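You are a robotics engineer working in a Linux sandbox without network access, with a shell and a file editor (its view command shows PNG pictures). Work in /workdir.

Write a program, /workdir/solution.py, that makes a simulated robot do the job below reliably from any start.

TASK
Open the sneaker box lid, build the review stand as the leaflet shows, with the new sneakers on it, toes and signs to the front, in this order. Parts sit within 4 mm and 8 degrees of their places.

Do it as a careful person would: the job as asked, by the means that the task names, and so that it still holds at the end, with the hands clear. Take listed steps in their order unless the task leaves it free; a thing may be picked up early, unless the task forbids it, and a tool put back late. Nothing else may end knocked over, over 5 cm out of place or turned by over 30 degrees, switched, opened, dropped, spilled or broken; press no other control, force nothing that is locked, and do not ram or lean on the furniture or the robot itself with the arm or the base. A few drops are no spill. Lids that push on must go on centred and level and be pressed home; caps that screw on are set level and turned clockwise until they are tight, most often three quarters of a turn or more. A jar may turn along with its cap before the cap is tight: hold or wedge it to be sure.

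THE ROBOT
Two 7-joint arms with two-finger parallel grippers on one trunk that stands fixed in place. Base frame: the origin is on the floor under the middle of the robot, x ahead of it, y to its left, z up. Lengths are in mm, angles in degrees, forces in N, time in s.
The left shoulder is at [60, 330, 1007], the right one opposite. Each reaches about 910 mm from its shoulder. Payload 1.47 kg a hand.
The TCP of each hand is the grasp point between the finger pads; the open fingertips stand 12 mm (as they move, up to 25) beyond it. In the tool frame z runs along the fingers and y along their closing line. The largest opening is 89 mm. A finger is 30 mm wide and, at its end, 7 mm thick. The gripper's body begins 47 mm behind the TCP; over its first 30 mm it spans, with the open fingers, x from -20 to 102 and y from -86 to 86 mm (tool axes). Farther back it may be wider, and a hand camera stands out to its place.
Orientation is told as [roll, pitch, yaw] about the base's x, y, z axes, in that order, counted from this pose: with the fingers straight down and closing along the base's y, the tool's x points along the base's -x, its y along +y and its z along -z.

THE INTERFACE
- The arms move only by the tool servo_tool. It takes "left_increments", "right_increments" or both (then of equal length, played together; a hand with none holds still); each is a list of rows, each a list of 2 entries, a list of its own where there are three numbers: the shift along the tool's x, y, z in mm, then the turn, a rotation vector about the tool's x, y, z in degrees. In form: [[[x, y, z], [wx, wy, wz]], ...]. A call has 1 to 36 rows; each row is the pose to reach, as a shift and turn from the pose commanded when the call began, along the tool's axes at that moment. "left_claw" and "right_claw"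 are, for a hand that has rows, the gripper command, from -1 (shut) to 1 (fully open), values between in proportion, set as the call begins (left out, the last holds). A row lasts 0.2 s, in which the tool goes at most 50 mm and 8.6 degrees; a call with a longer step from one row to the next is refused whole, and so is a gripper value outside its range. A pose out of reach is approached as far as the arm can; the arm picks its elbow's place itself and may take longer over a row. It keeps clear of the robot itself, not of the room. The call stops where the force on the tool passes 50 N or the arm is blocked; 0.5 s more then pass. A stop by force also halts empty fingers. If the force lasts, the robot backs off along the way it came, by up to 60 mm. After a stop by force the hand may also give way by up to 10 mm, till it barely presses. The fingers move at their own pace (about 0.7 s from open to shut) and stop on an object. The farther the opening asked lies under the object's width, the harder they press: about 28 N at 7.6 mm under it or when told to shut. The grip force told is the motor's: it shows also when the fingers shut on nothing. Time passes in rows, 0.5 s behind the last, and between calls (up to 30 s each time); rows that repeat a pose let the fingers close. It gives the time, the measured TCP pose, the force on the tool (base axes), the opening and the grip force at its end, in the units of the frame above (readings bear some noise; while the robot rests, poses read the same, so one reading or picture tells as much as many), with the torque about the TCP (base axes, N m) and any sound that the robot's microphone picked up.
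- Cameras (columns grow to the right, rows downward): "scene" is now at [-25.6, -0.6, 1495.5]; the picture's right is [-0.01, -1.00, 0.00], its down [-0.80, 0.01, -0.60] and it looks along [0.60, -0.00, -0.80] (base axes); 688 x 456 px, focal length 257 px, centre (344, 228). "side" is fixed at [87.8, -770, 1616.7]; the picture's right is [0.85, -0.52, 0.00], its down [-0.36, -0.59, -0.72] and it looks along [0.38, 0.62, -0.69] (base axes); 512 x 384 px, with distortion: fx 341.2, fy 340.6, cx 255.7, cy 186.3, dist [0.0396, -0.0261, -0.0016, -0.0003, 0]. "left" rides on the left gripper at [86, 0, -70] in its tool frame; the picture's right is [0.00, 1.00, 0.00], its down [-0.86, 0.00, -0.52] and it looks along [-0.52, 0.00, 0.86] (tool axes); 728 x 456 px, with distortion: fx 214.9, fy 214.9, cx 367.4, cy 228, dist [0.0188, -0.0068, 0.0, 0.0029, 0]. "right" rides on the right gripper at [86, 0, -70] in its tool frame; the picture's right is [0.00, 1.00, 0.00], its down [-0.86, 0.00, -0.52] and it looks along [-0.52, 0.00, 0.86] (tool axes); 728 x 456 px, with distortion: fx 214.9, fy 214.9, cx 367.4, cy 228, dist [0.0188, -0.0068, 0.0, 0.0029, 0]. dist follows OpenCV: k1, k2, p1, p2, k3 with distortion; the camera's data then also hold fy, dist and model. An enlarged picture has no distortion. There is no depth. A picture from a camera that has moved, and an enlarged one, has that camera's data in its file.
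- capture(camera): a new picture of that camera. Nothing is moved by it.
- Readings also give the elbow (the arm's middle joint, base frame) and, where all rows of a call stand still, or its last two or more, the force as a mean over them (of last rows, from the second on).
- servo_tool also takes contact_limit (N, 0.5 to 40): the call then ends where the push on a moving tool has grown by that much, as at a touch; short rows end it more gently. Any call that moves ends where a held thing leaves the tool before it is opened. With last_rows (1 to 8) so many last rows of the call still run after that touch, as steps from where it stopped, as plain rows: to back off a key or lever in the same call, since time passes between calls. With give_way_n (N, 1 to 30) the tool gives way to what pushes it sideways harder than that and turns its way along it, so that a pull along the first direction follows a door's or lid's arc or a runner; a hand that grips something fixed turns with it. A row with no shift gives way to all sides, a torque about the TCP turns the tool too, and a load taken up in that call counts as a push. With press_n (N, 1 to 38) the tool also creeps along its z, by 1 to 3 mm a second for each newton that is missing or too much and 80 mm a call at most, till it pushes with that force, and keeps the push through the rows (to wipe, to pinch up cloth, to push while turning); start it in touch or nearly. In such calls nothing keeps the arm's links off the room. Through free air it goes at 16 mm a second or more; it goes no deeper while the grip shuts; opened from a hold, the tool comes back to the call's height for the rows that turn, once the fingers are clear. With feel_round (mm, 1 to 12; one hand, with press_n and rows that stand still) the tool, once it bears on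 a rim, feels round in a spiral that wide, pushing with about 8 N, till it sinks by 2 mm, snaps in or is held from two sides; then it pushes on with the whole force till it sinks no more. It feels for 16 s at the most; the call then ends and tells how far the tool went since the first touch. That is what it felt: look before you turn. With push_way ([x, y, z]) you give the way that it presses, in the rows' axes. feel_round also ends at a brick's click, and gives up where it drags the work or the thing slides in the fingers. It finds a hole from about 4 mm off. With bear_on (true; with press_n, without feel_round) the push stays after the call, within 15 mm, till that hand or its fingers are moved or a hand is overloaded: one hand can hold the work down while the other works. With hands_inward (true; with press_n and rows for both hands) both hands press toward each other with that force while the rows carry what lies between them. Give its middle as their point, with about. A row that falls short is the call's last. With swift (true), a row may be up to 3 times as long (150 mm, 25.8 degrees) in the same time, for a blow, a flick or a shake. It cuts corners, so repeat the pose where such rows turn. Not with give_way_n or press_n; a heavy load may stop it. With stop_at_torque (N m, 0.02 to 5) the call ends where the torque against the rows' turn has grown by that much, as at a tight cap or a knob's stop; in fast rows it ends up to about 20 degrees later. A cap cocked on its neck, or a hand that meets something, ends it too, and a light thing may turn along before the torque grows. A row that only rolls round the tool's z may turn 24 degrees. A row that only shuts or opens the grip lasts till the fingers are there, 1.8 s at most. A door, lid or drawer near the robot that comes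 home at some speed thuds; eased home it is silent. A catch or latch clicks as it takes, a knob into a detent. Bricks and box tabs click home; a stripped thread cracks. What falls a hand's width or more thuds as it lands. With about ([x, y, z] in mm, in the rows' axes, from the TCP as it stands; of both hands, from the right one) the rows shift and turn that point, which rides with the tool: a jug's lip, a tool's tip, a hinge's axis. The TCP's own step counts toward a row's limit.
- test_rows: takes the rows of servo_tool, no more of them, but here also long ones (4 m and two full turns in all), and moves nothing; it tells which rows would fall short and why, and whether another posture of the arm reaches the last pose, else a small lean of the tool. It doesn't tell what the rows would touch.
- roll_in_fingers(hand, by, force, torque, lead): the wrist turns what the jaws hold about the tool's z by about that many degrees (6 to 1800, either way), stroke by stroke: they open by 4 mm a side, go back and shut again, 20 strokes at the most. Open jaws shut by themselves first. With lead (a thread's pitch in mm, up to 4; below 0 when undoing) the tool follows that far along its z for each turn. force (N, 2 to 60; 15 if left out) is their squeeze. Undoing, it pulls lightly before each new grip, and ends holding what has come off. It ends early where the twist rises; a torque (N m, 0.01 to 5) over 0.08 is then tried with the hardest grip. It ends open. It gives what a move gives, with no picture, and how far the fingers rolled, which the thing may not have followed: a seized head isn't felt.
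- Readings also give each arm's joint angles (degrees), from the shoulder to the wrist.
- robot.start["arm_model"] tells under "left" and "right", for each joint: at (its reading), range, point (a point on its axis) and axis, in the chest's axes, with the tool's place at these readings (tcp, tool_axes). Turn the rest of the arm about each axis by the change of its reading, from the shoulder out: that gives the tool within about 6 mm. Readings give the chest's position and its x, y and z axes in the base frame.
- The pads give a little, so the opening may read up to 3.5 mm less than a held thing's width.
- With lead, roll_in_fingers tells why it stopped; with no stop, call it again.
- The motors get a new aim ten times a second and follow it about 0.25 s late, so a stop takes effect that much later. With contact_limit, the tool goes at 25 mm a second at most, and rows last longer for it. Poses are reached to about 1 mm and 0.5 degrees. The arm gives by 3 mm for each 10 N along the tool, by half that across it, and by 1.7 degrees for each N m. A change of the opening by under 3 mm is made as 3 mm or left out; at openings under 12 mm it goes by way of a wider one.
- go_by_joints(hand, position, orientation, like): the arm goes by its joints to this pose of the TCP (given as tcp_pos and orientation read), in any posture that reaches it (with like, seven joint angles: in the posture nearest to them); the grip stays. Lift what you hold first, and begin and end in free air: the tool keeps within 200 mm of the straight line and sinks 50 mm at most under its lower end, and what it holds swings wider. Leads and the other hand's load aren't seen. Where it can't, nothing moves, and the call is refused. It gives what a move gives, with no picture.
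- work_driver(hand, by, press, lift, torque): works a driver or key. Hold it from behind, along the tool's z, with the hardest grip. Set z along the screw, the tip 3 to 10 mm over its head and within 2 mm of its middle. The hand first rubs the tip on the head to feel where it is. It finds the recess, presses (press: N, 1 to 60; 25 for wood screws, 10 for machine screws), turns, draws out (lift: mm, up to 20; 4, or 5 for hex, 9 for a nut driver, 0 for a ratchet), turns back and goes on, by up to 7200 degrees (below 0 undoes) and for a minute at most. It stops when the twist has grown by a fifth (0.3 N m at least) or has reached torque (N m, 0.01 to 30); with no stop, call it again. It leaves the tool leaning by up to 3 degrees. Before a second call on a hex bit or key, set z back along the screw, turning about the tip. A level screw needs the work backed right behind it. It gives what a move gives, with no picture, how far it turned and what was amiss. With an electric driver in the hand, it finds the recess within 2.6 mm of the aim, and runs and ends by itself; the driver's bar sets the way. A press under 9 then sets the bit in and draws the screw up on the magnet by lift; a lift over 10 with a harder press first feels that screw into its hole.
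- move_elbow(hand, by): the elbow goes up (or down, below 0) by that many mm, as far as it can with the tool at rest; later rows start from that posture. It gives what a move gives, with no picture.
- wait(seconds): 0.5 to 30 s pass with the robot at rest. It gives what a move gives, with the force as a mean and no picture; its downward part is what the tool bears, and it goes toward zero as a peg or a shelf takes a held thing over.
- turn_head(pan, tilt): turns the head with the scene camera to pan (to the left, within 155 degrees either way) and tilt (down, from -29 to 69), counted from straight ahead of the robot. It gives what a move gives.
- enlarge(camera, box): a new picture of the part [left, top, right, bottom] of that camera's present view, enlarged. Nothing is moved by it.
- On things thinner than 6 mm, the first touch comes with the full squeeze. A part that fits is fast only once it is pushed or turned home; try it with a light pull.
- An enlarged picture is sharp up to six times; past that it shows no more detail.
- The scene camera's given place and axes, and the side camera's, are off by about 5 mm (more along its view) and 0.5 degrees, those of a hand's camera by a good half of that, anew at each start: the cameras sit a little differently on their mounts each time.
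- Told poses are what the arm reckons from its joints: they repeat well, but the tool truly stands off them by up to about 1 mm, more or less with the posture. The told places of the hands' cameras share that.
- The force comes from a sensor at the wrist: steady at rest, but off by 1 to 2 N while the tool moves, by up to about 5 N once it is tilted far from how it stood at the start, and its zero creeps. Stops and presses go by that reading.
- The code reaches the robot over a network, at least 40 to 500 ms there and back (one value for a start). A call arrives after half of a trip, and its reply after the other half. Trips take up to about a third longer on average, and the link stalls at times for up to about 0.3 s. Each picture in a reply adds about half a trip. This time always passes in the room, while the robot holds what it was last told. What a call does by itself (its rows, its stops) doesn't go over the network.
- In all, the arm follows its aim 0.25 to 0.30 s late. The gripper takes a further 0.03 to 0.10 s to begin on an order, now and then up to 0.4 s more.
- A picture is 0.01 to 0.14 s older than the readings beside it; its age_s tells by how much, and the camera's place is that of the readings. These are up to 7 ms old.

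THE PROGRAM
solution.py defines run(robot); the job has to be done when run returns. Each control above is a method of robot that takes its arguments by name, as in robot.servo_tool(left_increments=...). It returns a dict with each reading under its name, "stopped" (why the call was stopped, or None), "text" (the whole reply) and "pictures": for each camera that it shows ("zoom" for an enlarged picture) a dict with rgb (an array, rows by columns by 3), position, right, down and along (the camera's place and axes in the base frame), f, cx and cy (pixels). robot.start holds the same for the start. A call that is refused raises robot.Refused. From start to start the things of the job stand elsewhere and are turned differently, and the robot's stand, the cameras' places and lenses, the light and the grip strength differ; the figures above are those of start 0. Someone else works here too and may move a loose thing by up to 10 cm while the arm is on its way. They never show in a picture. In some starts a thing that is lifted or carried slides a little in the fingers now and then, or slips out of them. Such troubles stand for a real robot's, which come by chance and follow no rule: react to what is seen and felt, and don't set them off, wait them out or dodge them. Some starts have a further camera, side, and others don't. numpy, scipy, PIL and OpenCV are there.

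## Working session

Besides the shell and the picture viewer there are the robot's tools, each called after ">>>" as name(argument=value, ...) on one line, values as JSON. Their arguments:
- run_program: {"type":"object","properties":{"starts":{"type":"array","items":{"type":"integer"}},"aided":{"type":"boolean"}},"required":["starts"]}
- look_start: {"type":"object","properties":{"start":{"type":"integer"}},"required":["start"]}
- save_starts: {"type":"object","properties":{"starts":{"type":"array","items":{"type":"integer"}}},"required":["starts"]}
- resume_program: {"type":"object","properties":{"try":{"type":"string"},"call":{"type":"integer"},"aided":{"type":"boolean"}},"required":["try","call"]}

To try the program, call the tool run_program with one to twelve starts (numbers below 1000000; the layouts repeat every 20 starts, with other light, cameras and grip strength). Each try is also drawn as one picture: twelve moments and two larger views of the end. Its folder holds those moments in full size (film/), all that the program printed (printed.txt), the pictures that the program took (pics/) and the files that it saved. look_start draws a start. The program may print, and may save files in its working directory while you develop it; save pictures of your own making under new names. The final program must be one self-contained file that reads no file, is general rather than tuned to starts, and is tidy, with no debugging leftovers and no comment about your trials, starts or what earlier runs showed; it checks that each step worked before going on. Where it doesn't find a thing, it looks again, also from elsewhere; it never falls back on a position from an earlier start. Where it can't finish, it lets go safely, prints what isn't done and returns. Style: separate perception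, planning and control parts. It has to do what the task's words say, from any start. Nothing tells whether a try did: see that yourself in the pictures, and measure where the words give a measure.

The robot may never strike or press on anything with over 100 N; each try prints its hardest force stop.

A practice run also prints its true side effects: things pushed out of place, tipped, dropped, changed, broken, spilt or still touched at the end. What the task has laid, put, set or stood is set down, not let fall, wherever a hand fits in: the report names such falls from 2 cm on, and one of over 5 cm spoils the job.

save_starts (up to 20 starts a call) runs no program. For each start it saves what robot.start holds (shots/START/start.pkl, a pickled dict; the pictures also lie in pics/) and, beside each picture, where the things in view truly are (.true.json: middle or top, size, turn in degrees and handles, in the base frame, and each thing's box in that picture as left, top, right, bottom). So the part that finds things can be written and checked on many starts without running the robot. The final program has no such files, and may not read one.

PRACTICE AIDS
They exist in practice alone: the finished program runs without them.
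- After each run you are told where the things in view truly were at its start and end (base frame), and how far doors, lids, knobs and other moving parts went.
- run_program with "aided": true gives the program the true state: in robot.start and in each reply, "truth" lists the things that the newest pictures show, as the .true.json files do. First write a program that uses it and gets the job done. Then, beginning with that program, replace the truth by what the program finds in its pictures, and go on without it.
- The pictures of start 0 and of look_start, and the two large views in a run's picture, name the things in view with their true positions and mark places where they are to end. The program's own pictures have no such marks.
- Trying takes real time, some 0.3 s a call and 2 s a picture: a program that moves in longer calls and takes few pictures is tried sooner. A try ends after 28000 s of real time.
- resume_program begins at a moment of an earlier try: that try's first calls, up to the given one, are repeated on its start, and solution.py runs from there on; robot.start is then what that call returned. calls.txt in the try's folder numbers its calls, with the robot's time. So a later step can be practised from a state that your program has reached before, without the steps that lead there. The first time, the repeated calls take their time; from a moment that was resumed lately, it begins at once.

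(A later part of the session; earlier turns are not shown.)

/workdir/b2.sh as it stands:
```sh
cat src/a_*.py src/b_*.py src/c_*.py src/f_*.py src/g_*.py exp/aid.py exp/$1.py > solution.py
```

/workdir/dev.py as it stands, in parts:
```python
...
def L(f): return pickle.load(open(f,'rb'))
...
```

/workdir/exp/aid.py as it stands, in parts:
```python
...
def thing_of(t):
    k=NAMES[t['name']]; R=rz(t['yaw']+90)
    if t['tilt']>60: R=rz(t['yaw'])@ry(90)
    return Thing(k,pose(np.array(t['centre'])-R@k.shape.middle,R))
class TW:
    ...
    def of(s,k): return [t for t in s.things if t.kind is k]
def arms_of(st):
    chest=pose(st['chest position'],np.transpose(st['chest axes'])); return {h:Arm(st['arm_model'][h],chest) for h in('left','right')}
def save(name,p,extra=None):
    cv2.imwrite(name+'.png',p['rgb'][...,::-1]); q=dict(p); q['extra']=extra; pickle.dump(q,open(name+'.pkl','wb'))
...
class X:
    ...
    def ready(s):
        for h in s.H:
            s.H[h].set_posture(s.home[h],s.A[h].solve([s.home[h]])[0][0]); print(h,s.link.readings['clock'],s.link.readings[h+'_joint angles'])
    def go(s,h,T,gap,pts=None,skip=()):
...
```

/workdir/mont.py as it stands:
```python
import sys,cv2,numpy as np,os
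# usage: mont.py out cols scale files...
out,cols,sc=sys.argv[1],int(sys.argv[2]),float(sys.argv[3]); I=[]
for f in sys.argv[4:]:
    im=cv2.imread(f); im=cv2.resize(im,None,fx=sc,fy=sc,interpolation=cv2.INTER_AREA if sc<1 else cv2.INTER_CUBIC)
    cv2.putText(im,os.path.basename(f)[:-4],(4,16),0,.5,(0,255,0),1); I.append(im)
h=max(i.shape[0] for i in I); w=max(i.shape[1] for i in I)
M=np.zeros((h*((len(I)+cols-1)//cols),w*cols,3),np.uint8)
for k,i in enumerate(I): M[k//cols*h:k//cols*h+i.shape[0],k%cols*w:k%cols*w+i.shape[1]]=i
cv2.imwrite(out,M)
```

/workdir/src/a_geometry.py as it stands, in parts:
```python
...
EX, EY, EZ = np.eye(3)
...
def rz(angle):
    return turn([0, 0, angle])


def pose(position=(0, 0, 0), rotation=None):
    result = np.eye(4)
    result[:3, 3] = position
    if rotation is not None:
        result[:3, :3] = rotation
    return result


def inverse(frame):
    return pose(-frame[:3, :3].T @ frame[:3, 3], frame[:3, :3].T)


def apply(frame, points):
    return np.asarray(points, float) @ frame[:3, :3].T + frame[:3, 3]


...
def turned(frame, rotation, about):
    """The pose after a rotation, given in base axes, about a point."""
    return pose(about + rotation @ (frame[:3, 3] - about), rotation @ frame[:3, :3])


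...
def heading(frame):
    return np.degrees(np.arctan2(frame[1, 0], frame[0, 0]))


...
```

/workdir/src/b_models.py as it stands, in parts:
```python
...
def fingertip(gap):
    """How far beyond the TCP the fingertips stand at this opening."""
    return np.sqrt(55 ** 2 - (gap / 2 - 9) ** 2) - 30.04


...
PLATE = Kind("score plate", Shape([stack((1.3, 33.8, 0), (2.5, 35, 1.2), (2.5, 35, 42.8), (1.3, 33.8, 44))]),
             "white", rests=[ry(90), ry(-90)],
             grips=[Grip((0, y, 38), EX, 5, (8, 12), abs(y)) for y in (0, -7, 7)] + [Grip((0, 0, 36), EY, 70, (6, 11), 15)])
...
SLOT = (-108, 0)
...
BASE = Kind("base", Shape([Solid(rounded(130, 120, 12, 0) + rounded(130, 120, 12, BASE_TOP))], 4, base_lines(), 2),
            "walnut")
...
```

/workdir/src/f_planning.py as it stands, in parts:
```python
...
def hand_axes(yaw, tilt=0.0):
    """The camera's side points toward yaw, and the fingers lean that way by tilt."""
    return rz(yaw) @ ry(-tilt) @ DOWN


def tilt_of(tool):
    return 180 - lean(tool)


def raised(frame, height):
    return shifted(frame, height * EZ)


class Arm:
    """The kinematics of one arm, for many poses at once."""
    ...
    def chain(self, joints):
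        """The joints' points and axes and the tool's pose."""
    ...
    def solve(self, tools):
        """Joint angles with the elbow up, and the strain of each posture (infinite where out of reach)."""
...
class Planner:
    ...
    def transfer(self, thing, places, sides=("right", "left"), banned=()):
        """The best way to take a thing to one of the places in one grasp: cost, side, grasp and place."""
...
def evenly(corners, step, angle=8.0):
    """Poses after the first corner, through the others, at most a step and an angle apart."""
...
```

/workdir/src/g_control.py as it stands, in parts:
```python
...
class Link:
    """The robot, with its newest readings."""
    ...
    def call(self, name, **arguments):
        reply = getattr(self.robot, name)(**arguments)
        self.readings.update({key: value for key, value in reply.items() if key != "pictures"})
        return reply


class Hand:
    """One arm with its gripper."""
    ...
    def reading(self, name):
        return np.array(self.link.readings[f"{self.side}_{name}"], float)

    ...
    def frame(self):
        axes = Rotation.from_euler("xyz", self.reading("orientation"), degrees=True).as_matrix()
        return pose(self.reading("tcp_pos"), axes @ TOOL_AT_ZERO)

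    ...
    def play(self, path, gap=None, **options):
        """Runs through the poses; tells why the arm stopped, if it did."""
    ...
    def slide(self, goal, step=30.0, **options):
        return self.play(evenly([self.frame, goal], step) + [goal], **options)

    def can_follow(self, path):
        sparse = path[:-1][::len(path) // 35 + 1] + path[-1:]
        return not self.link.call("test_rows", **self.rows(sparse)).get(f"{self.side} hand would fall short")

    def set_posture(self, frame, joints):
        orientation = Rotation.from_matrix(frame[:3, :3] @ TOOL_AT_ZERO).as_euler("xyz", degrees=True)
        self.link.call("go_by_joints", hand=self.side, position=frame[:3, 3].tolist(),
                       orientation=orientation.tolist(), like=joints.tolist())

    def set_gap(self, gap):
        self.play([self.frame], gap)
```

View /workdir/start0/pics/000_scene.png

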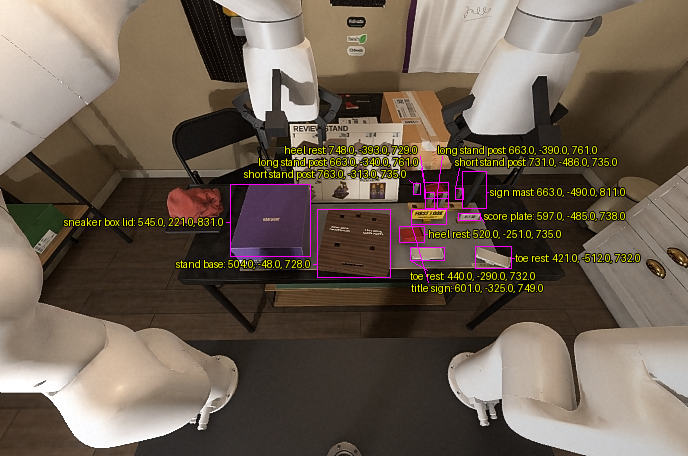

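```bash
cd /workdir && python3 mont.py pics/m1.png 2 1 runs/012_start2/shoe0.png runs/012_start2/shoe2.png runs/012_start2/shoe4.png runs/012_start2/shoe5.png
cat > exp/e9.py <<'E'
def run(robot):
    link=Link(robot); H=Hand(link,'left'); A=arms_of(robot.start)['left']
    def tr(n,name):
        r=link.call('enlarge',camera='left',box=[60,0,668,380]); save(n,r['pictures']['zoom'],(H.frame,H.gap))
        return [(q['centre'],q['yaw'],q['tilt']) for q in r['truth'] if q['name']==name]
    T=pose((540,287,1000),hand_axes(0)); H.set_posture(T,A.solve([T])[0][0]); print(H.reading('joint angles'))
    S=pose((495,287,719)); n='right trail sneaker'
    H.set_gap(0)
    for p in ((75,0),(68,-24),(10,0)):
        T=S@pose((*p,125),hand_axes(0)); H.slide(T); st=H.slide(raised(T,-95),3,contact_limit=3); print('probe',p,H.frame[2,3]-fingertip(0)-719,bool(st)); H.slide(T)
    for i,(xx,z,tilt) in enumerate(((68,48,0),(62,42,25))):
        G=S@pose((xx,-23.5,z+14),hand_axes(0,tilt)); G=G@pose((0,0,14-fingertip(8)))
        H.slide(raised(G,50),gap=30); f0=H.reading('wrist_force'); q0=H.reading('ft_torque'); st=H.slide(G,4,contact_limit=4); print('down',st,H.frame[:3,3]-G[:3,3])
        H.set_gap(0); print('grip',H.gap,H.reading('wrist_force')-f0,tr(f'g{i}',n))
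        for dz in (20,60):
            H.slide(raised(G,dz),5); print('lift',dz,H.gap,H.reading('wrist_force')-f0,(H.reading('ft_torque')-q0)*10,tr(f'l{i}_{dz}',n))
        link.call('wait',seconds=8); print(tr(f'w{i}',n))
        H.slide(raised(G,0),4,contact_limit=6); print(H.frame[:3,3]-G[:3,3]); H.set_gap(30); H.slide(raised(G,60),10); q=tr(f'd{i}',n); print('put',q)
        S=pose((*q[0][0][:2],719),rz(q[0][1]-180))
E
sh b2.sh e9
```

```text
(no output)
```

View /workdir/pics/m1.png

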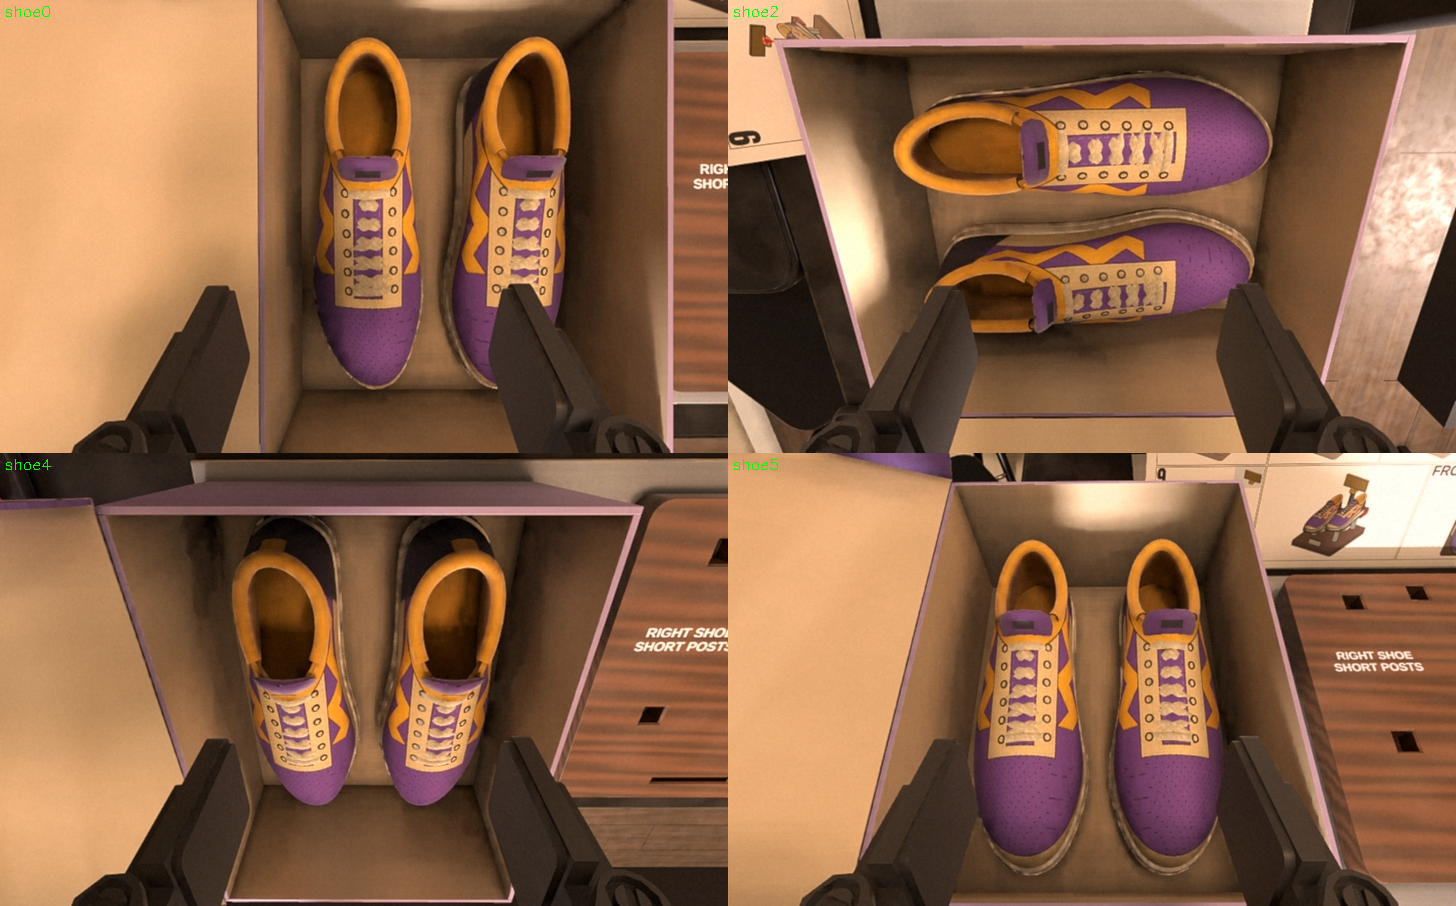

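>>> resume_program(try="012_start2", call=42, aided=true)

```text
start 2: the program ran to its end; ended at 167 s after 39 calls; force stops 0; side effects: none; picture: runs/015_start2/film.png
truly, at the start (base frame, mm): sneaker box lid middle [495.0, 221.0, 831.0], turned to -0.0 degrees (shut 0.0, open 165.0); stand base middle [495.0, -60.0, 728.0], turned -90.0 degrees; short stand post middle [615.0, -231.0, 741.0], turned 180.0 degrees; short stand post middle [517.0, -549.0, 741.0], turned -25.0 degrees; heel rest middle [481.0, -285.0, 735.0], turned -90.0 degrees; toe rest middle [390.0, -290.0, 732.0], turned -90.0 degrees; long stand post middle [613.0, -340.0, 761.0], turned -90.0 degrees; long stand post middle [613.0, -390.0, 761.0], turned -90.0 degrees; heel rest middle [692.0, -410.0, 729.0], turned -76.0 degrees; toe rest middle [419.0, -512.0, 732.0], turned -31.0 degrees; sign mast middle [613.0, -490.0, 811.0], turned -90.0 degrees; title sign middle [551.0, -325.0, 749.0], turned -90.0 degrees; score plate middle [547.0, -485.0, 738.0], turned -90.0 degrees
truly, at the end (base frame, mm): sneaker box lid middle [497.0, 466.0, 872.0], turned to 165.0 degrees (shut 0.0, open 165.0); stand base middle [495.0, -60.0, 728.0], turned -90.0 degrees; short stand post middle [615.0, -231.0, 741.0], turned 180.0 degrees; short stand post middle [517.0, -549.0, 741.0], turned -25.0 degrees; heel rest middle [480.0, -285.0, 735.0], turned -90.0 degrees; toe rest middle [390.0, -290.0, 732.0], turned -90.0 degrees; right trail sneaker middle [500.0, 295.0, 763.0], turned 172.0 degrees; long stand post middle [613.0, -340.0, 761.0], turned -90.0 degrees; long stand post middle [613.0, -390.0, 761.0], turned -90.0 degrees; heel rest middle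 [692.0, -410.0, 729.0], turned -76.0 degrees; toe rest middle [419.0, -512.0, 732.0], turned -31.0 degrees; left trail sneaker middle [494.0, 188.0, 763.0], turned 179.0 degrees; sign mast middle [613.0, -490.0, 811.0], turned -90.0 degrees; title sign middle [551.0, -325.0, 749.0], turned -90.0 degrees; score plate middle [547.0, -485.0, 738.0], turned -90.0 degrees; sneaker box middle [494.0, 241.0, 775.0], turned -91.0 degrees
truly, parts that move: sneaker box lid turns from 0 (shut) to 165 (open) degrees: -0 at the start, -0 to 165 on the way, 165 at the end
[ 12.5   1.3  -7.5 109.9   0.3  69.    4.9]
probe (75, 0) 24.581360134997794 True
probe (68, -24) 70.38136013499786 True
probe (10, 0) 86.18136013499782 True
down None [-0.1  0.5  0.2]
grip 8.3 [ 0.1 -1.4  0.5] [([497.0, 291.0, 764.0], 176.0, 1)]
lift 20 7.7 [-0.4 -0.1 -2.6] [-0.7 -2.3  0. ] [([498.0, 294.0, 784.0], 175.0, 6)]
lift 60 7.7 [-0.1 -0.5 -2.8] [-0.1 -2.  -0.1] [([498.0, 294.0, 823.0], 175.0, 6)]
[([498.0, 294.0, 823.0], 175.0, 6)]
[ 0.6 -0.5  2.8]
put [([500.0, 292.0, 763.0], 173.0, 0)]
down stopped in row 11 (left hand): the force on the tool changed by as much as was asked; the commanded pose now lies on the row's line, as far along as the tool got [ 1.1 -0.4 14.8]
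grip 10.0 [ 0.  -1.6  0.9] [([500.0, 292.0, 764.0], 171.0, 0)]
lift 20 8.8 [ 0.  -0.4 -2.8] [-0.4 -1.8  0.3] [([501.0, 298.0, 766.0], 168.0, 2)]
lift 60 8.3 [-0.2 -0.1 -3. ] [-0.8 -2.1  0.2] [([502.0, 297.0, 809.0], 168.0, 2)]
[([502.0, 297.0, 809.0], 168.0, 2)]
[-0.1 -0.5 16.7]
put [([500.0, 295.0, 763.0], 172.0, 0)]
```

```bash
cd /workdir
cat > t10.py <<'E'
import json,glob,numpy as np
for s in range(20):
    T={}
    for f in glob.glob(f'shots/{s}/pics/*.true.json'):
        d=json.load(open(f)); d=d if isinstance(d,list) else d.get('things',d)
        for t in d: T[(t['name'],tuple(t['centre']))]=t
    lid=[t for t in T.values() if t['name']=='sneaker box lid'][0]; X,Y,_=lid['centre']
    o=f'{s:2d} X{X:.0f} Y{Y:.0f} lid{lid["yaw"]:.0f}'
    for n,a in (('stand base','B'),('short stand post','p'),('heel rest','h'),('toe rest','t'),('title sign','S')):
        for t in T.values():
            if t['name']==n: o+=f' {a}({t["centre"][0]:.0f},{t["centre"][1]:.0f},{(t["yaw"]+90+180)%360-180:.0f}{"/%d"%t["tilt"] if t["tilt"]>3 else ""})'
    print(o)
E
python3 t10.py
```

```text
Traceback (most recent call last):
  File "/workdir/t10.py", line 8, in <module>
    o=f'{s:2d} X{X:.0f} Y{Y:.0f} lid{lid["yaw"]:.0f}'
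                                     ~~~^^^^^^^
KeyError: 'yaw'
```

>>> look_start(start=10)

```text
clock: 0.0
left_tcp_pos: [370.7, 125.0, 1198.6]
left_orientation: [0.0, 0.1, 0.0]
left_wrist_force: [0.0, 0.0, 0.0]
left_ft_torque: [0.0, 0.0, 0.0]
left_finger_gap: 88.9
left_grip_force: 0.0
left_joint angles: [67.5, -17.2, -26.0, 93.8, -7.6, 101.7, -139.0]
left_elbow: [66.0, 377.0, 1301.2]
right_tcp_pos: [369.9, -130.1, 1201.1]
right_orientation: [0.0, 0.0, 0.0]
right_wrist_force: [0.0, 0.0, 0.0]
right_ft_torque: [0.0, 0.0, 0.0]
right_finger_gap: 88.9
right_grip_force: 0.1
right_joint angles: [62.8, -17.2, -22.7, 93.8, -6.7, 101.9, -140.4]
right_elbow: [60.2, -375.3, 1301.0]
chest position: [0.0, 0.2, 1006.9]
chest axes: [[1.0, -0.0002, 0.0], [0.0002, 1.0, 0.0], [0.0, 0.0, 1.0]]
head pan, tilt: [8.5, 47.4]
pictures: runs/016_start10/pics/000_scene.png, runs/016_start10/pics/000_right.png, runs/016_start10/pics/000_left.png, runs/016_start10/pics/000_side.png
```

```bash
cd /workdir && sed -i 's/ lid{lid\["yaw"\]:.0f}//' t10.py && python3 t10.py; python3 - <<'E'
import cv2
a=cv2.imread('/workdir/runs/016_start10/pics/000_scene.png'); b=cv2.imread('/workdir/runs/016_start10/pics/000_side.png')
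cv2.imwrite('/workdir/pics/m1.png',cv2.resize(a[100:330,150:560],None,fx=3,fy=3,interpolation=cv2.INTER_CUBIC))
E
ls pics | head -50
```

```text
 0 X545 Y221 B(504,-48,-8) p(763,-313,-26) p(731,-486,-179) h(520,-251,-174) h(748,-393,17) t(440,-290,0) t(421,-512,-26) S(601,-325,0)
 1 X645 Y371 B(645,90,0) p(889,-129,9) p(520,-319,24) h(631,-135,0) h(842,-326,-166) t(540,-140,0) t(604,-435,-90) S(701,-175,0)
 2 X495 Y221 B(495,-60,0) p(615,-231,-90) p(517,-549,65) h(481,-285,0) h(692,-410,14) t(390,-290,0) t(419,-512,59) S(551,-325,0)
 3 X645 Y271 B(645,-10,0) p(685,-187,-164) p(834,-309,35) h(630,-235,0) h(650,-475,176) t(501,-235,173) t(524,-408,10) S(701,-275,0)
 4 X495 Y321 B(495,40,0) p(636,-155,96) p(430,-305,170) h(434,-228,99) h(432,-425,90) t(368,-146,-103) t(684,-387,-162) S(551,-225,0)
 5 X595 Y171 B(557,-93,-77) p(818,-336,4) p(793,-516,50) h(580,-335,0) h(580,-562,17) t(490,-340,0) t(454,-470,149) S(651,-375,0)
 6 X545 Y371 B(545,90,0) p(777,-121,-74) p(748,-445,-40) h(530,-135,0) h(542,-297,13) t(464,-103,-2) t(432,-383,-144) S(604,-161,-178)
 7 X645 Y221 B(645,-60,0) p(862,-273,-126) p(662,-354,-179) h(630,-285,0) h(630,-415,0) t(521,-268,-174) t(849,-390,64) S(701,-325,0)
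 8 X545 Y271 B(545,-10,0) p(612,-186,74) p(510,-560,167) h(530,-235,0) h(419,-365,150) t(403,-208,-28) t(646,-583,-94) S(601,-275,0)
 9 X545 Y271 B(545,-10,0) p(762,-278,132) p(602,-373,102) h(530,-235,0) h(529,-515,134/18) t(445,-275,9) t(479,-392,-54) S(601,-275,0)
10 X645 Y321 B(608,4,-177) p(833,-188,142) p(760,-433,142) h(630,-185,0) h(630,-315,0) t(552,-220,-17) t(532,-396,-48) S(701,-225,0)
11 X495 Y371 B(495,90,0) p(529,-76,156) p(432,-258,63) h(726,-172,-161) h(496,-444,79) t(462,-140,-92) t(358,-268,21) S(551,-175,0)
12 X645 Y221 B(645,-60,0) p(736,-236,168) p(686,-425,-100) h(595,-273,2) h(629,-532,161) t(518,-258,175) t(519,-517,-32) S(701,-325,0)
13 X645 Y321 B(645,40,0) p(836,-194,65) p(770,-449,-76) h(630,-185,0) h(843,-299,-60) t(517,-196,-146) t(621,-423,164) S(701,-225,0)
14 X645 Y171 B(645,-110,0) p(828,-385,-170) p(827,-515,105/90) h(616,-309,-5) h(824,-569,6) t(540,-340,0) t(626,-574,98) S(701,-375,0)
15 X582 Y273 B(570,-46,-1) p(805,-270,52) p(760,-457,-21/90) h(569,-233,0) h(589,-511,171/17) t(479,-238,0) t(488,-407,173) S(640,-273,0)
16 X495 Y271 B(491,-41,-179) p(624,-186,71) p(357,-472,141) h(480,-235,0) h(470,-458,-79) t(390,-240,0) t(390,-380,0) S(551,-275,0)
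17 X545 Y221 B(521,-55,4) p(613,-227,-42) p(685,-530,-171) h(521,-342,65) h(528,-538,79) t(440,-290,0) t(511,-448,-113) S(601,-325,0)
18 X575 Y325 B(574,44,0) p(781,-233,83) p(752,-253,-179/90) h(560,-181,0) h(560,-311,0) t(450,-183,64) t(478,-357,155) S(630,-221,0)
19 X645 Y321 B(645,40,0) p(834,-237,-166) p(531,-309,47) h(636,-144,-174) h(719,-543,-83) t(540,-190,0) t(555,-436,49) S(701,-225,0)
M2.pkl
M2l.pkl
all0.png
all1.png
leaf.png
m1.png
m2.png
zz.png
```

View /workdir/pics/m1.png

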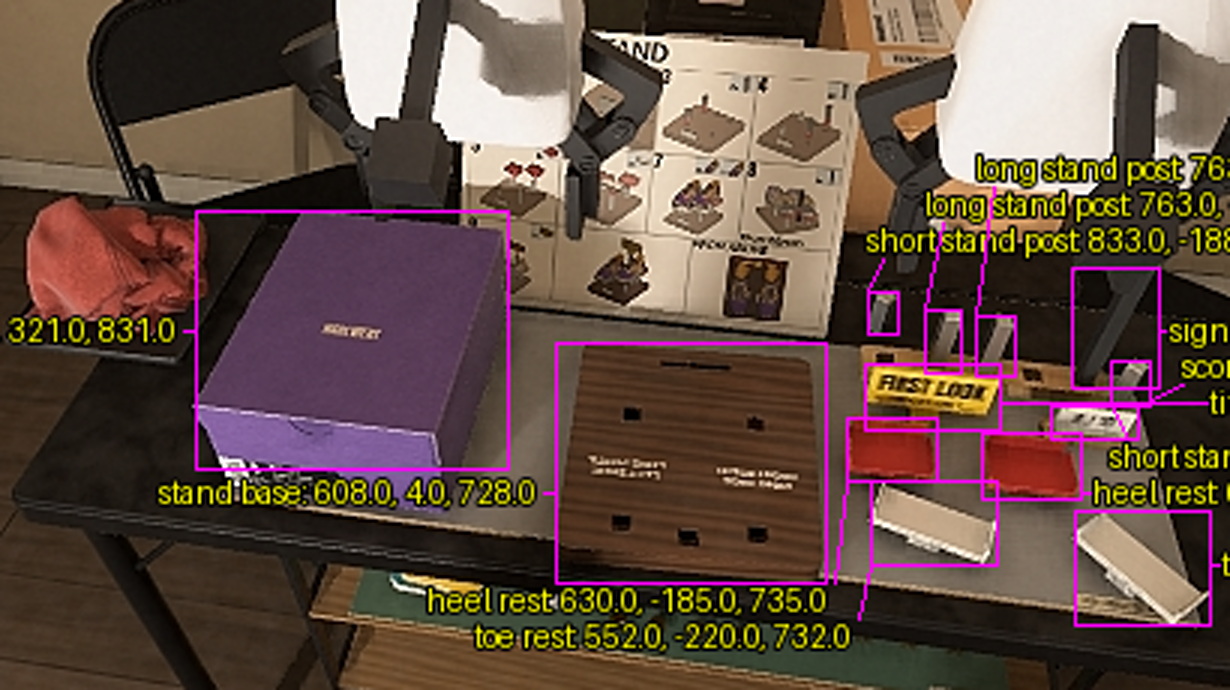

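View /workdir/pics/leaf.png

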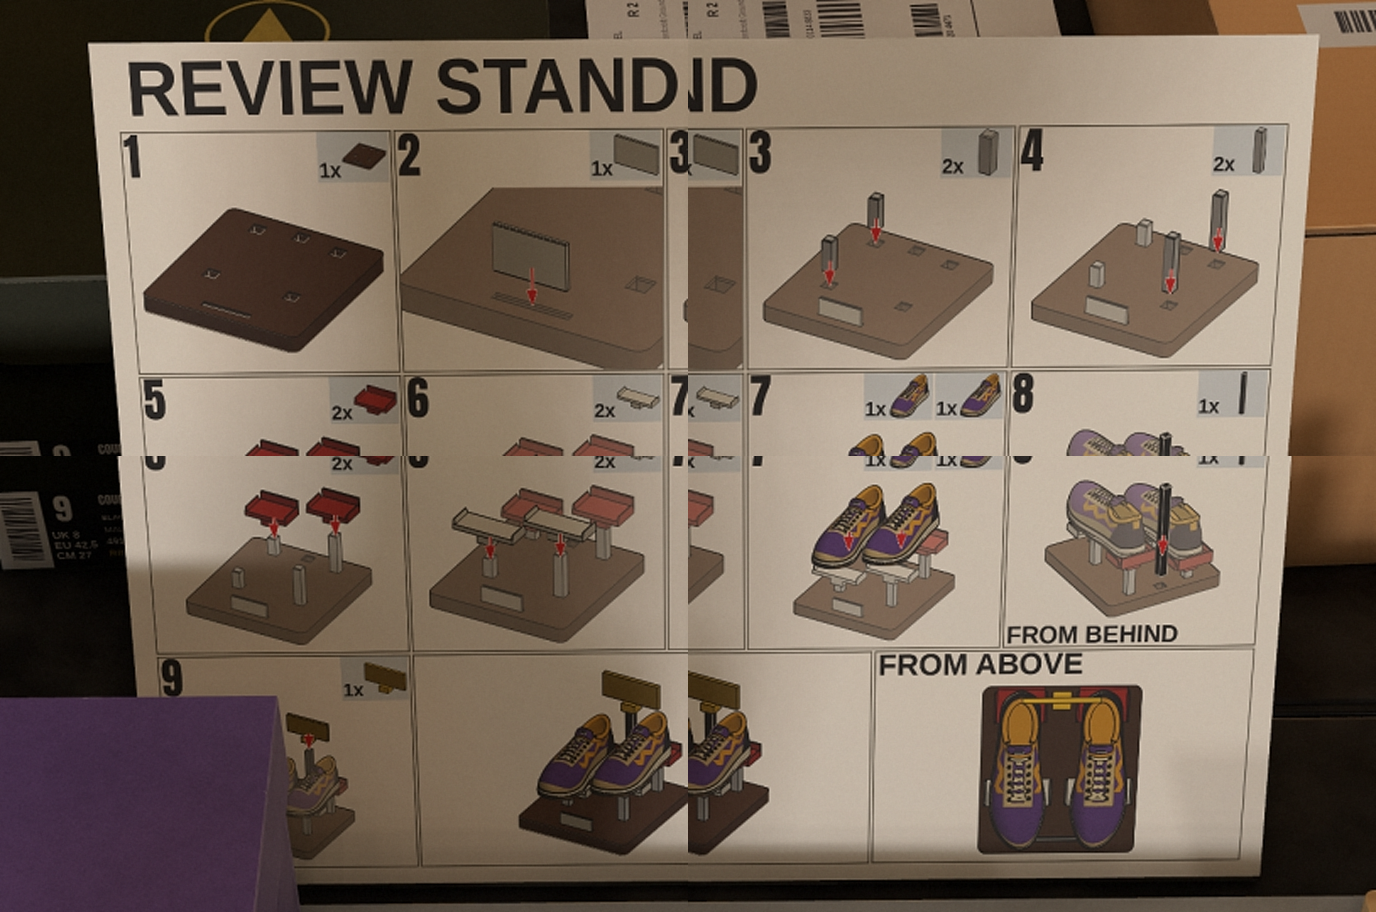

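```bash
cd /workdir && cat exp/e10.py; echo; cat exp/e7.py; cat shots/10/pics/000_scene.true.json | head -c 900
```

```text
def run(robot):
    link=Link(robot); H=Hand(link,'left'); print(robot.start['text'][:900])
    T=pose((565,287,900),hand_axes(0)); print(H.can_follow(evenly([H.frame,T],30)),link.readings['text'][:700])
    H.slide(T); print(link.readings['text'][:1200])

def run(robot):
    x=X(robot); x.ready(); B=x.W.of(BASE)[0]; H=x.H['right']
    def tb(name):
        tr=x.link.call('enlarge',camera='right',box=[0,0,728,456])['truth']; b=[q for q in tr if q['name']=='stand base'][0]; B.frame=thing_of(b).frame
        q=min((q for q in tr if q['name']==name),key=lambda q:np.linalg.norm(q['centre']-H.frame[:3,3]))
        return b['centre'][:2],b['yaw'],'part',q['centre']-H.frame[:3,3],q['centre'][2],q['tilt']
    def take(t,T):
        k=t.kind; c,h,g,pl=x.P.transfer(t,[T@w for w in k.twins],['right']); G=t.frame@g.tool; print(c,g.width,tilt_of(G))
        x.go(h,raised(G,60),g.opening); H.slide(raised(G,12),20); H.slide(G,4); H.set_gap(0); H.slide(raised(G,30),5)
        E=pl@g.tool; x.go(h,raised(E,36),g.width,apply(inverse(g.tool),k.skin),[t]); return g,inverse(B.frame)@E
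    def trials(name,rel,cases):
        print(tb(name))
        for i,(mode,off) in enumerate(cases):
            if i: H.slide(raised(H.frame,24),4,give_way_n=3)
            E=B.frame@rel; S=shifted(E,[*off,0]); H.slide(raised(S,24),5); H.slide(raised(S,21),4); f0=H.reading('wrist_force'); t0=x.link.readings['clock']; way=(S[:3,:3].T@-EZ).tolist()
            if mode=='give': st=H.slide(raised(S,-2),.8,give_way_n=1.5)
            if mode=='feel': st=H.play([H.frame]*12,press_n=8,push_way=way,feel_round=5)
            print(mode,off,H.frame[:3,3]-E[:3,3],turn_vector(H.frame@inverse(E)),H.reading('wrist_force')-f0,st and st[32:60],round(x.link.readings['clock']-t0,1),*tb(name))
    def crank(name,angles):
        c=B.frame[:3,3].copy(); S=raised(H.frame,2); H.slide(S); f0=H.reading('wrist_force'); q0=H.reading('ft_torque')
        for a in angles:
            st=H.play(evenly([H.frame,turned(S,rz(a),c)],4,2)); print('crank',a,st,H.reading('wrist_force')-f0,(H.reading('ft_torque')-q0)*10,H.gap,*tb(name))
    t=x.W.of(PLATE)[0]; g,rel=take(t,B.frame@pose((*SLOT,6))); n='score plate'
    trials(n,rel,[('feel',(0,0)),('give',(1,1)),('feel',(2,-2))])
    crank(n,(3,6,10,15,5,0,-2,0)); H.set_gap(g.opening); H.slide(raised(H.frame,50)); t.frame=B.frame@pose((*SLOT,6)); print(tb(n))
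    t=x.W.of(LONG_POST)[0]; g,rel=take(t,B.frame@pose((-34,-62,6))); n='long stand post'
    trials(n,rel,[('feel',(0,0)),('give',(2,0)),('feel',(2,2))])
    crank(n,(-3,-6,-10,-15,-10,-5,0)); H.set_gap(35); H.slide(raised(H.frame,50)); print(tb(n))
{"time_s": 0.0, "things": [{"name": "sneaker box lid", "centre": [645.0, 321.0, 831.0], "handles": [[645.0, 224.0, 800.0], [504.0, 270.0, 800.0]], "moves": "turns", "axis": [-1.0, 0.0, 0.0], "pivot": [645.0, 443.0, 836.0], "now": -0.0, "shut_open": [0.0, 165.0], "box": [215, 170, 319, 256]}, {"name": "stand base", "centre": [608.0, 4.0, 728.0], "size": [240.0, 260.0, 24.0], "yaw": 93.0, "tilt": 0, "foot_top_z": [716.0, 740.0], "box": [335, 214, 425, 294]}, {"name": "short stand post", "centre": [833.0, -188.0, 735.0], "size": [16.0, 16.0, 50.0], "yaw": 52.0, "tilt": 0, "foot_top_z": [710.0, 760.0], "box": [439, 197, 449, 211]}, {"name": "short stand post", "centre": [760.0, -433.0, 741.0], "size": [16.0, 16.0, 50.0], "yaw": 52.0, "tilt": 0, "foot_top_z": [716.0, 766.0], "box": [520, 220, 533, 235]}, {"name": "heel rest", "centre": [630.0, -185.0, 735.0], "size": [80.0, 55.0, 39.0], "yaw"
```

```bash
cd /workdir && cat > exp/e11.py <<'E'
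def run(robot):
    x=X(robot); x.ready(); B=x.W.of(BASE)[0]; H=x.H['right']
    def tb(name='score plate'):
        tr=x.link.call('enlarge',camera='right',box=[0,0,728,456])['truth']; b=[q for q in tr if q['name']=='stand base'][0]; B.frame=thing_of(b).frame
        q=min((q for q in tr if q['name']==name),key=lambda q:np.linalg.norm(q['centre']-H.frame[:3,3]))
        return b['centre'][:2],b['yaw']+90,'part',q['centre']-H.frame[:3,3],q['centre'][2],q['tilt']
    t=x.W.of(PLATE)[0]; T=B.frame@pose((*SLOT,6))
    k=t.kind; c,h,g,pl=x.P.transfer(t,[T],['right']); G=t.frame@g.tool; print(c,g.width,tilt_of(G))
    x.go(h,raised(G,60),g.opening); H.slide(raised(G,12),20); H.slide(G,4); H.set_gap(0); H.slide(raised(G,30),5)
    E=pl@g.tool; x.go(h,raised(E,36),g.width,apply(inverse(g.tool),k.skin),[t]); H.slide(raised(E,21),4)
    print(H.play([H.frame]*12,press_n=8,push_way=(E[:3,:3].T@-EZ).tolist(),feel_round=5),H.frame[:3,3]-E[:3,3],tb())
    H.slide(raised(H.frame,2.5))
    def steer(goal):
        rel=inverse(B.frame)@H.frame; f0=H.reading('wrist_force'); q0=H.reading('ft_torque'); t0=x.link.readings['clock']
        path=[F@rel for F in evenly([B.frame,goal],4,2)]; print('follow',H.can_follow(path))
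        st=H.play(path); print('steer',goal[:2,3],round(heading(goal)),st,H.reading('wrist_force')-f0,(H.reading('ft_torque')-q0)*10,H.gap,*tb(),round(x.link.readings['clock']-t0),H.reading('joint angles').round())
    steer(pose((455,-12,716),rz(-179)))
    print(x.A['right'].solve([H.frame])[0])
    s=1 if x.A['right'].solve([turned(H.frame,rz(30),B.frame[:3,3])])[0][0,6]**2<x.A['right'].solve([turned(H.frame,rz(-30),B.frame[:3,3])])[0][0,6]**2 else -1
    for a in (150,120,90,60,30,0): steer(pose((455,-12,716),rz(-s*a)))
    steer(pose((440,-12,716)))
    H.set_gap(g.opening); H.slide(raised(H.frame,50)); print(tb())
E
sh b2.sh e11
```

```text
(no output)
```

>>> run_program(starts=[16], aided=true)

```text
start 16: the program ran to its end; ended at 76 s after 41 calls; force stops 0; side effects: none; picture: runs/017_start16/film.png
truly, at the start (base frame, mm): sneaker box lid middle [495.0, 271.0, 831.0], turned to -0.0 degrees (shut 0.0, open 165.0); stand base middle [491.0, -41.0, 728.0], turned 91.0 degrees; short stand post middle [624.0, -186.0, 741.0], turned -19.0 degrees; short stand post middle [357.0, -472.0, 741.0], turned 51.0 degrees; heel rest middle [480.0, -235.0, 735.0], turned -90.0 degrees; toe rest middle [390.0, -240.0, 732.0], turned -90.0 degrees; long stand post middle [613.0, -290.0, 761.0], turned -90.0 degrees; long stand post middle [613.0, -340.0, 761.0], turned -90.0 degrees; heel rest middle [470.0, -458.0, 735.0], turned -169.0 degrees; toe rest middle [390.0, -380.0, 732.0], turned -90.0 degrees; sign mast middle [613.0, -440.0, 811.0], turned -90.0 degrees; title sign middle [551.0, -275.0, 749.0], turned -90.0 degrees; score plate middle [547.0, -435.0, 738.0], turned -90.0 degrees
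truly, at the end (base frame, mm): sneaker box lid middle [495.0, 271.0, 831.0], turned to -0.0 degrees (shut 0.0, open 165.0); stand base middle [444.0, -10.0, 728.0], turned -88.0 degrees; short stand post middle [624.0, -186.0, 741.0], turned -19.0 degrees; short stand post middle [357.0, -472.0, 741.0], turned 51.0 degrees; heel rest middle [480.0, -235.0, 735.0], turned -90.0 degrees; toe rest middle [390.0, -240.0, 732.0], turned -90.0 degrees; long stand post middle [613.0, -290.0, 761.0], turned -90.0 degrees; long stand post middle [613.0, -340.0, 761.0], turned -90.0 degrees; heel rest middle [470.0, -457.0, 735.0], turned -168.0 degrees; toe rest middle [390.0, -380.0, 732.0], turned -90.0 degrees; sign mast middle [613.0, -440.0, 811.0], turned -90.0 degrees; title sign middle [551.0, -275.0, 749.0], turned -90.0 degrees; score plate middle [336.0, -15.0, 744.0], turned -87.0 degrees; gray work board middle [495.0, -50.0, 722.0], turned -90.0 degrees; sneaker box middle [495.0, 285.0, 775.0], turned -90.0 degrees; stand leaflet middle [753.0, 30.0, 843.0], turned -90.0 degrees
truly, parts that move: sneaker box lid turns from 0 (shut) to 165 (open) degrees: -0 at the start, -0 to -0 on the way, -0 at the end
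left 3.4 [-11.3, -24.4, -0.4, 115.4, 0.0, 88.9, -11.7]
right 6.7 [-11.3, -24.3, -0.2, 115.4, -0.1, 89.0, -11.6]
20.079430658470685 5 14.999999999999972
  go right 21 top 1120 None [0.3 0.3] [ -4.  16.  -2. 123. -21.  42. -80.] [ -5.  15.  -1. 123. -22.  42. -80.]
  go right 28 top 872 None [1.7 0.6] [ 29.  33.  -6. 100.  26.  44.  95.] [ 22.  33.   2. 100.  19.  43.  99.]
None [-10.2   2.   -1.5] ([482.0, -41.0], 182.0, 'part', array([  1. ,  11.4, -30.5]), 744.0, 1)
follow True
steer [455. -12.] -179 None [-1.5  0.2  0.2] [0.1 0.9 2. ] 5.1 [453.0, -13.0] 182.0 part [  0.6  10.8 -30.3] 744.0 1 3 [ 33.  34.  -4. 106.  27.  35.  96.]
[[ 25.9  33.5   3.1 106.9  21.   33.9 100.1]]
follow True
steer [455. -12.] -150 None [-3.3  2.3  0.3] [ -0.8   2.  -11.5] 7.2 [447.0, 2.0] 202.0 part [ -4.3   9.6 -29.8] 744.0 0 4 [32. 40.  1. 94. 21. 47. 81.]
follow True
steer [455. -12.] -120 None [-0.8  1.4 -0.7] [-0.3  0.8  1.1] 6.8 [453.0, -12.0] 241.0 part [ -9.3   4.9 -29.1] 744.0 0 5 [33. 46.  7. 82. 10. 60. 56.]
follow True
steer [455. -12.] -90 None [0.9 0.4 0.7] [-1.6  2.7 -0.4] 6.8 [454.0, -13.0] 270.0 part [-11.   -0.1 -29.1] 744.0 0 4 [35. 46. 11. 83.  2. 64. 38.]
follow True
steer [455. -12.] -60 None [ 0.9  1.5 -1.3] [-0.8 -5.   0.6] 5.5 [461.0, -10.0] -57.0 part [ -9.   -6.4 -28.7] 744.0 0 4 [36. 41. 15. 92. -6. 64. 18.]
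follow True
steer [455. -12.] -30 None [-0.5  1.5  0.1] [ 5.  -2.9  2. ] 5.1 [456.0, -11.0] -29.0 part [ -5.4  -9.7 -28.8] 744.0 0 4 [ 35.  32.  19. 107. -15.  59.   0.]
follow True
steer [455. -12.] 0 None [-1.8 -0.3 -1.4] [-3.6  2.5 -2.1] 6.1 [454.0, -17.0] -2.0 part [  0.2 -11.2 -28.8] 744.0 0 4 [ 31.  22.  22. 124. -23.  51. -21.]
follow True
steer [440. -12.] 0 None [ 5.6 -5.6  2.7] [-0.1 -0.5  4.7] 5.1 [444.0, -10.0] 2.0 part [  1.2 -10.4 -28.7] 744.0 0 2 [ 32.  21.  23. 126. -24.  49. -22.]
([444.0, -10.0], 2.0, 'part', array([  4.8, -11.9, -75.4]), 744.0, 0)
```

```bash
cd /workdir
cat > t10b.py <<'E'
from dev import *
st=L('shots/2/start.pkl'); print(st.keys())
chest=pose(st['chest position'],np.transpose(st['chest axes'])); A=Arm(st['arm_model']['right'],chest)
for T in (pose((560,-330,760),hand_axes(0,0)),pose((860,-330,760),hand_axes(0,60))):
    j,s=A.solve([T]); p,a,t=A.chain(j); print(j,s); print(np.c_[p[0],a[0]])
print(A.limits)
for k,p in st['pictures'].items(): print(k,{a:(b if a!='rgb' else b.shape) for a,b in p.items()})
p=L('runs/015_start2/g0.pkl'); print({a:(b if a!='rgb' else b.shape) for a,b in p.items() if a!='extra'})
import time; t=time.time(); A.solve([T]*500); print(time.time()-t); t=time.time(); A.solve([T]); print(time.time()-t)
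E
python3 t10b.py
```

```text
dict_keys(['stopped', 'text', 'clock', 'left_tcp_pos', 'left_orientation', 'left_wrist_force', 'left_ft_torque', 'left_finger_gap', 'left_grip_force', 'left_joint angles', 'left_elbow', 'right_tcp_pos', 'right_orientation', 'right_wrist_force', 'right_ft_torque', 'right_finger_gap', 'right_grip_force', 'right_joint angles', 'right_elbow', 'chest position', 'chest axes', 'head pan, tilt', 'pictures', 'arm_model'])
[[ -0.02  24.88  -0.   121.8   -0.01  33.32  -0.  ]] [0.]
[[  60.1  -330.   1006.7     0.      0.      1.  ]
 [  60.1  -330.   1006.7     0.      1.      0.  ]
 [ 183.35 -330.08 1272.5     0.42   -0.      0.91]
 [ 230.91 -330.04 1250.43    0.      1.      0.  ]
 [ 483.92 -330.1  1006.82    0.55   -0.     -0.84]
 [ 483.92 -330.1  1006.82    0.      1.      0.  ]
 [ 559.96 -330.04  909.8     0.     -0.     -1.  ]]
[[ -0.02  69.75   0.    76.43  -0.02 -26.18   0.  ]] [20.47]
[[  60.1  -330.   1006.7     0.      0.      1.  ]
 [  60.1  -330.   1006.7     0.      1.      0.  ]
 [ 334.96 -330.12 1108.14    0.94   -0.      0.35]
 [ 353.1  -330.06 1058.94    0.      1.      0.  ]
 [ 608.21 -330.11  817.53    0.56    0.     -0.83]
 [ 608.21 -330.11  817.53   -0.      1.      0.  ]
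 [ 730.25 -330.04  834.87    0.87   -0.     -0.5 ]]
[[-175.  175.]
 [-116.  118.]
 [-175.  175.]
 [  -3.  181.]
 [-175.  175.]
 [ -95.  178.]
 [-175.  175.]]
scene {'position': array([ -24.8,    2.5, 1496.5]), 'right': array([ 0.03, -1.  ,  0.  ]), 'down': array([-0.79, -0.03, -0.61]), 'along': array([ 0.61,  0.02, -0.79]), 'f': 282.8, 'cx': 344.0, 'cy': 228.0, 'age_s': 0.094, 'rgb': (456, 688, 3)}
right {'position': array([ 257.2, -187.2, 1284.7]), 'right': array([-0.,  1., -0.]), 'down': array([0.86, 0.  , 0.52]), 'along': array([ 0.52, -0.  , -0.86]), 'f': 214.9, 'cx': 367.4, 'cy': 228.0, 'fy': 214.9, 'dist': array([ 0.02, -0.01,  0.  ,  0.  ,  0.  ]), 'model': 'radial', 'age_s': 0.082, 'rgb': (456, 728, 3)}
left {'position': array([ 301.5,   60.6, 1246.5]), 'right': array([ 0.,  1., -0.]), 'down': array([0.86, 0.  , 0.52]), 'along': array([ 0.52, -0.  , -0.86]), 'f': 214.9, 'cx': 367.4, 'cy': 228.0, 'fy': 214.9, 'dist': array([ 0.02, -0.01,  0.  ,  0.  ,  0.  ]), 'model': 'radial', 'age_s': 0.104, 'rgb': (456, 728, 3)}
side {'position': array([  40.4, -804. , 1559.7]), 'right': array([ 0.86, -0.51,  0.  ]), 'down': array([-0.33, -0.56, -0.76]), 'along': array([ 0.39,  0.66, -0.65]), 'f': 355.5, 'cx': 255.7, 'cy': 186.3, 'fy': 354.9, 'dist': array([ 0.04, -0.03, -0.  , -0.  ,  0.  ]), 'model': 'radial', 'age_s': 0.093, 'rgb': (384, 512, 3)}
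{'position': array([650.2, 264.3, 861.6]), 'right': array([ 0.01, -1.  ,  0.  ]), 'down': array([-0.86, -0.  ,  0.52]), 'along': array([-0.52, -0.01, -0.86]), 'f': 252.6, 'cx': 374.7, 'cy': 273.7, 'age_s': 0.106, 'rgb': (453, 728, 3)}
0.0789785385131836
0.010983467102050781
```

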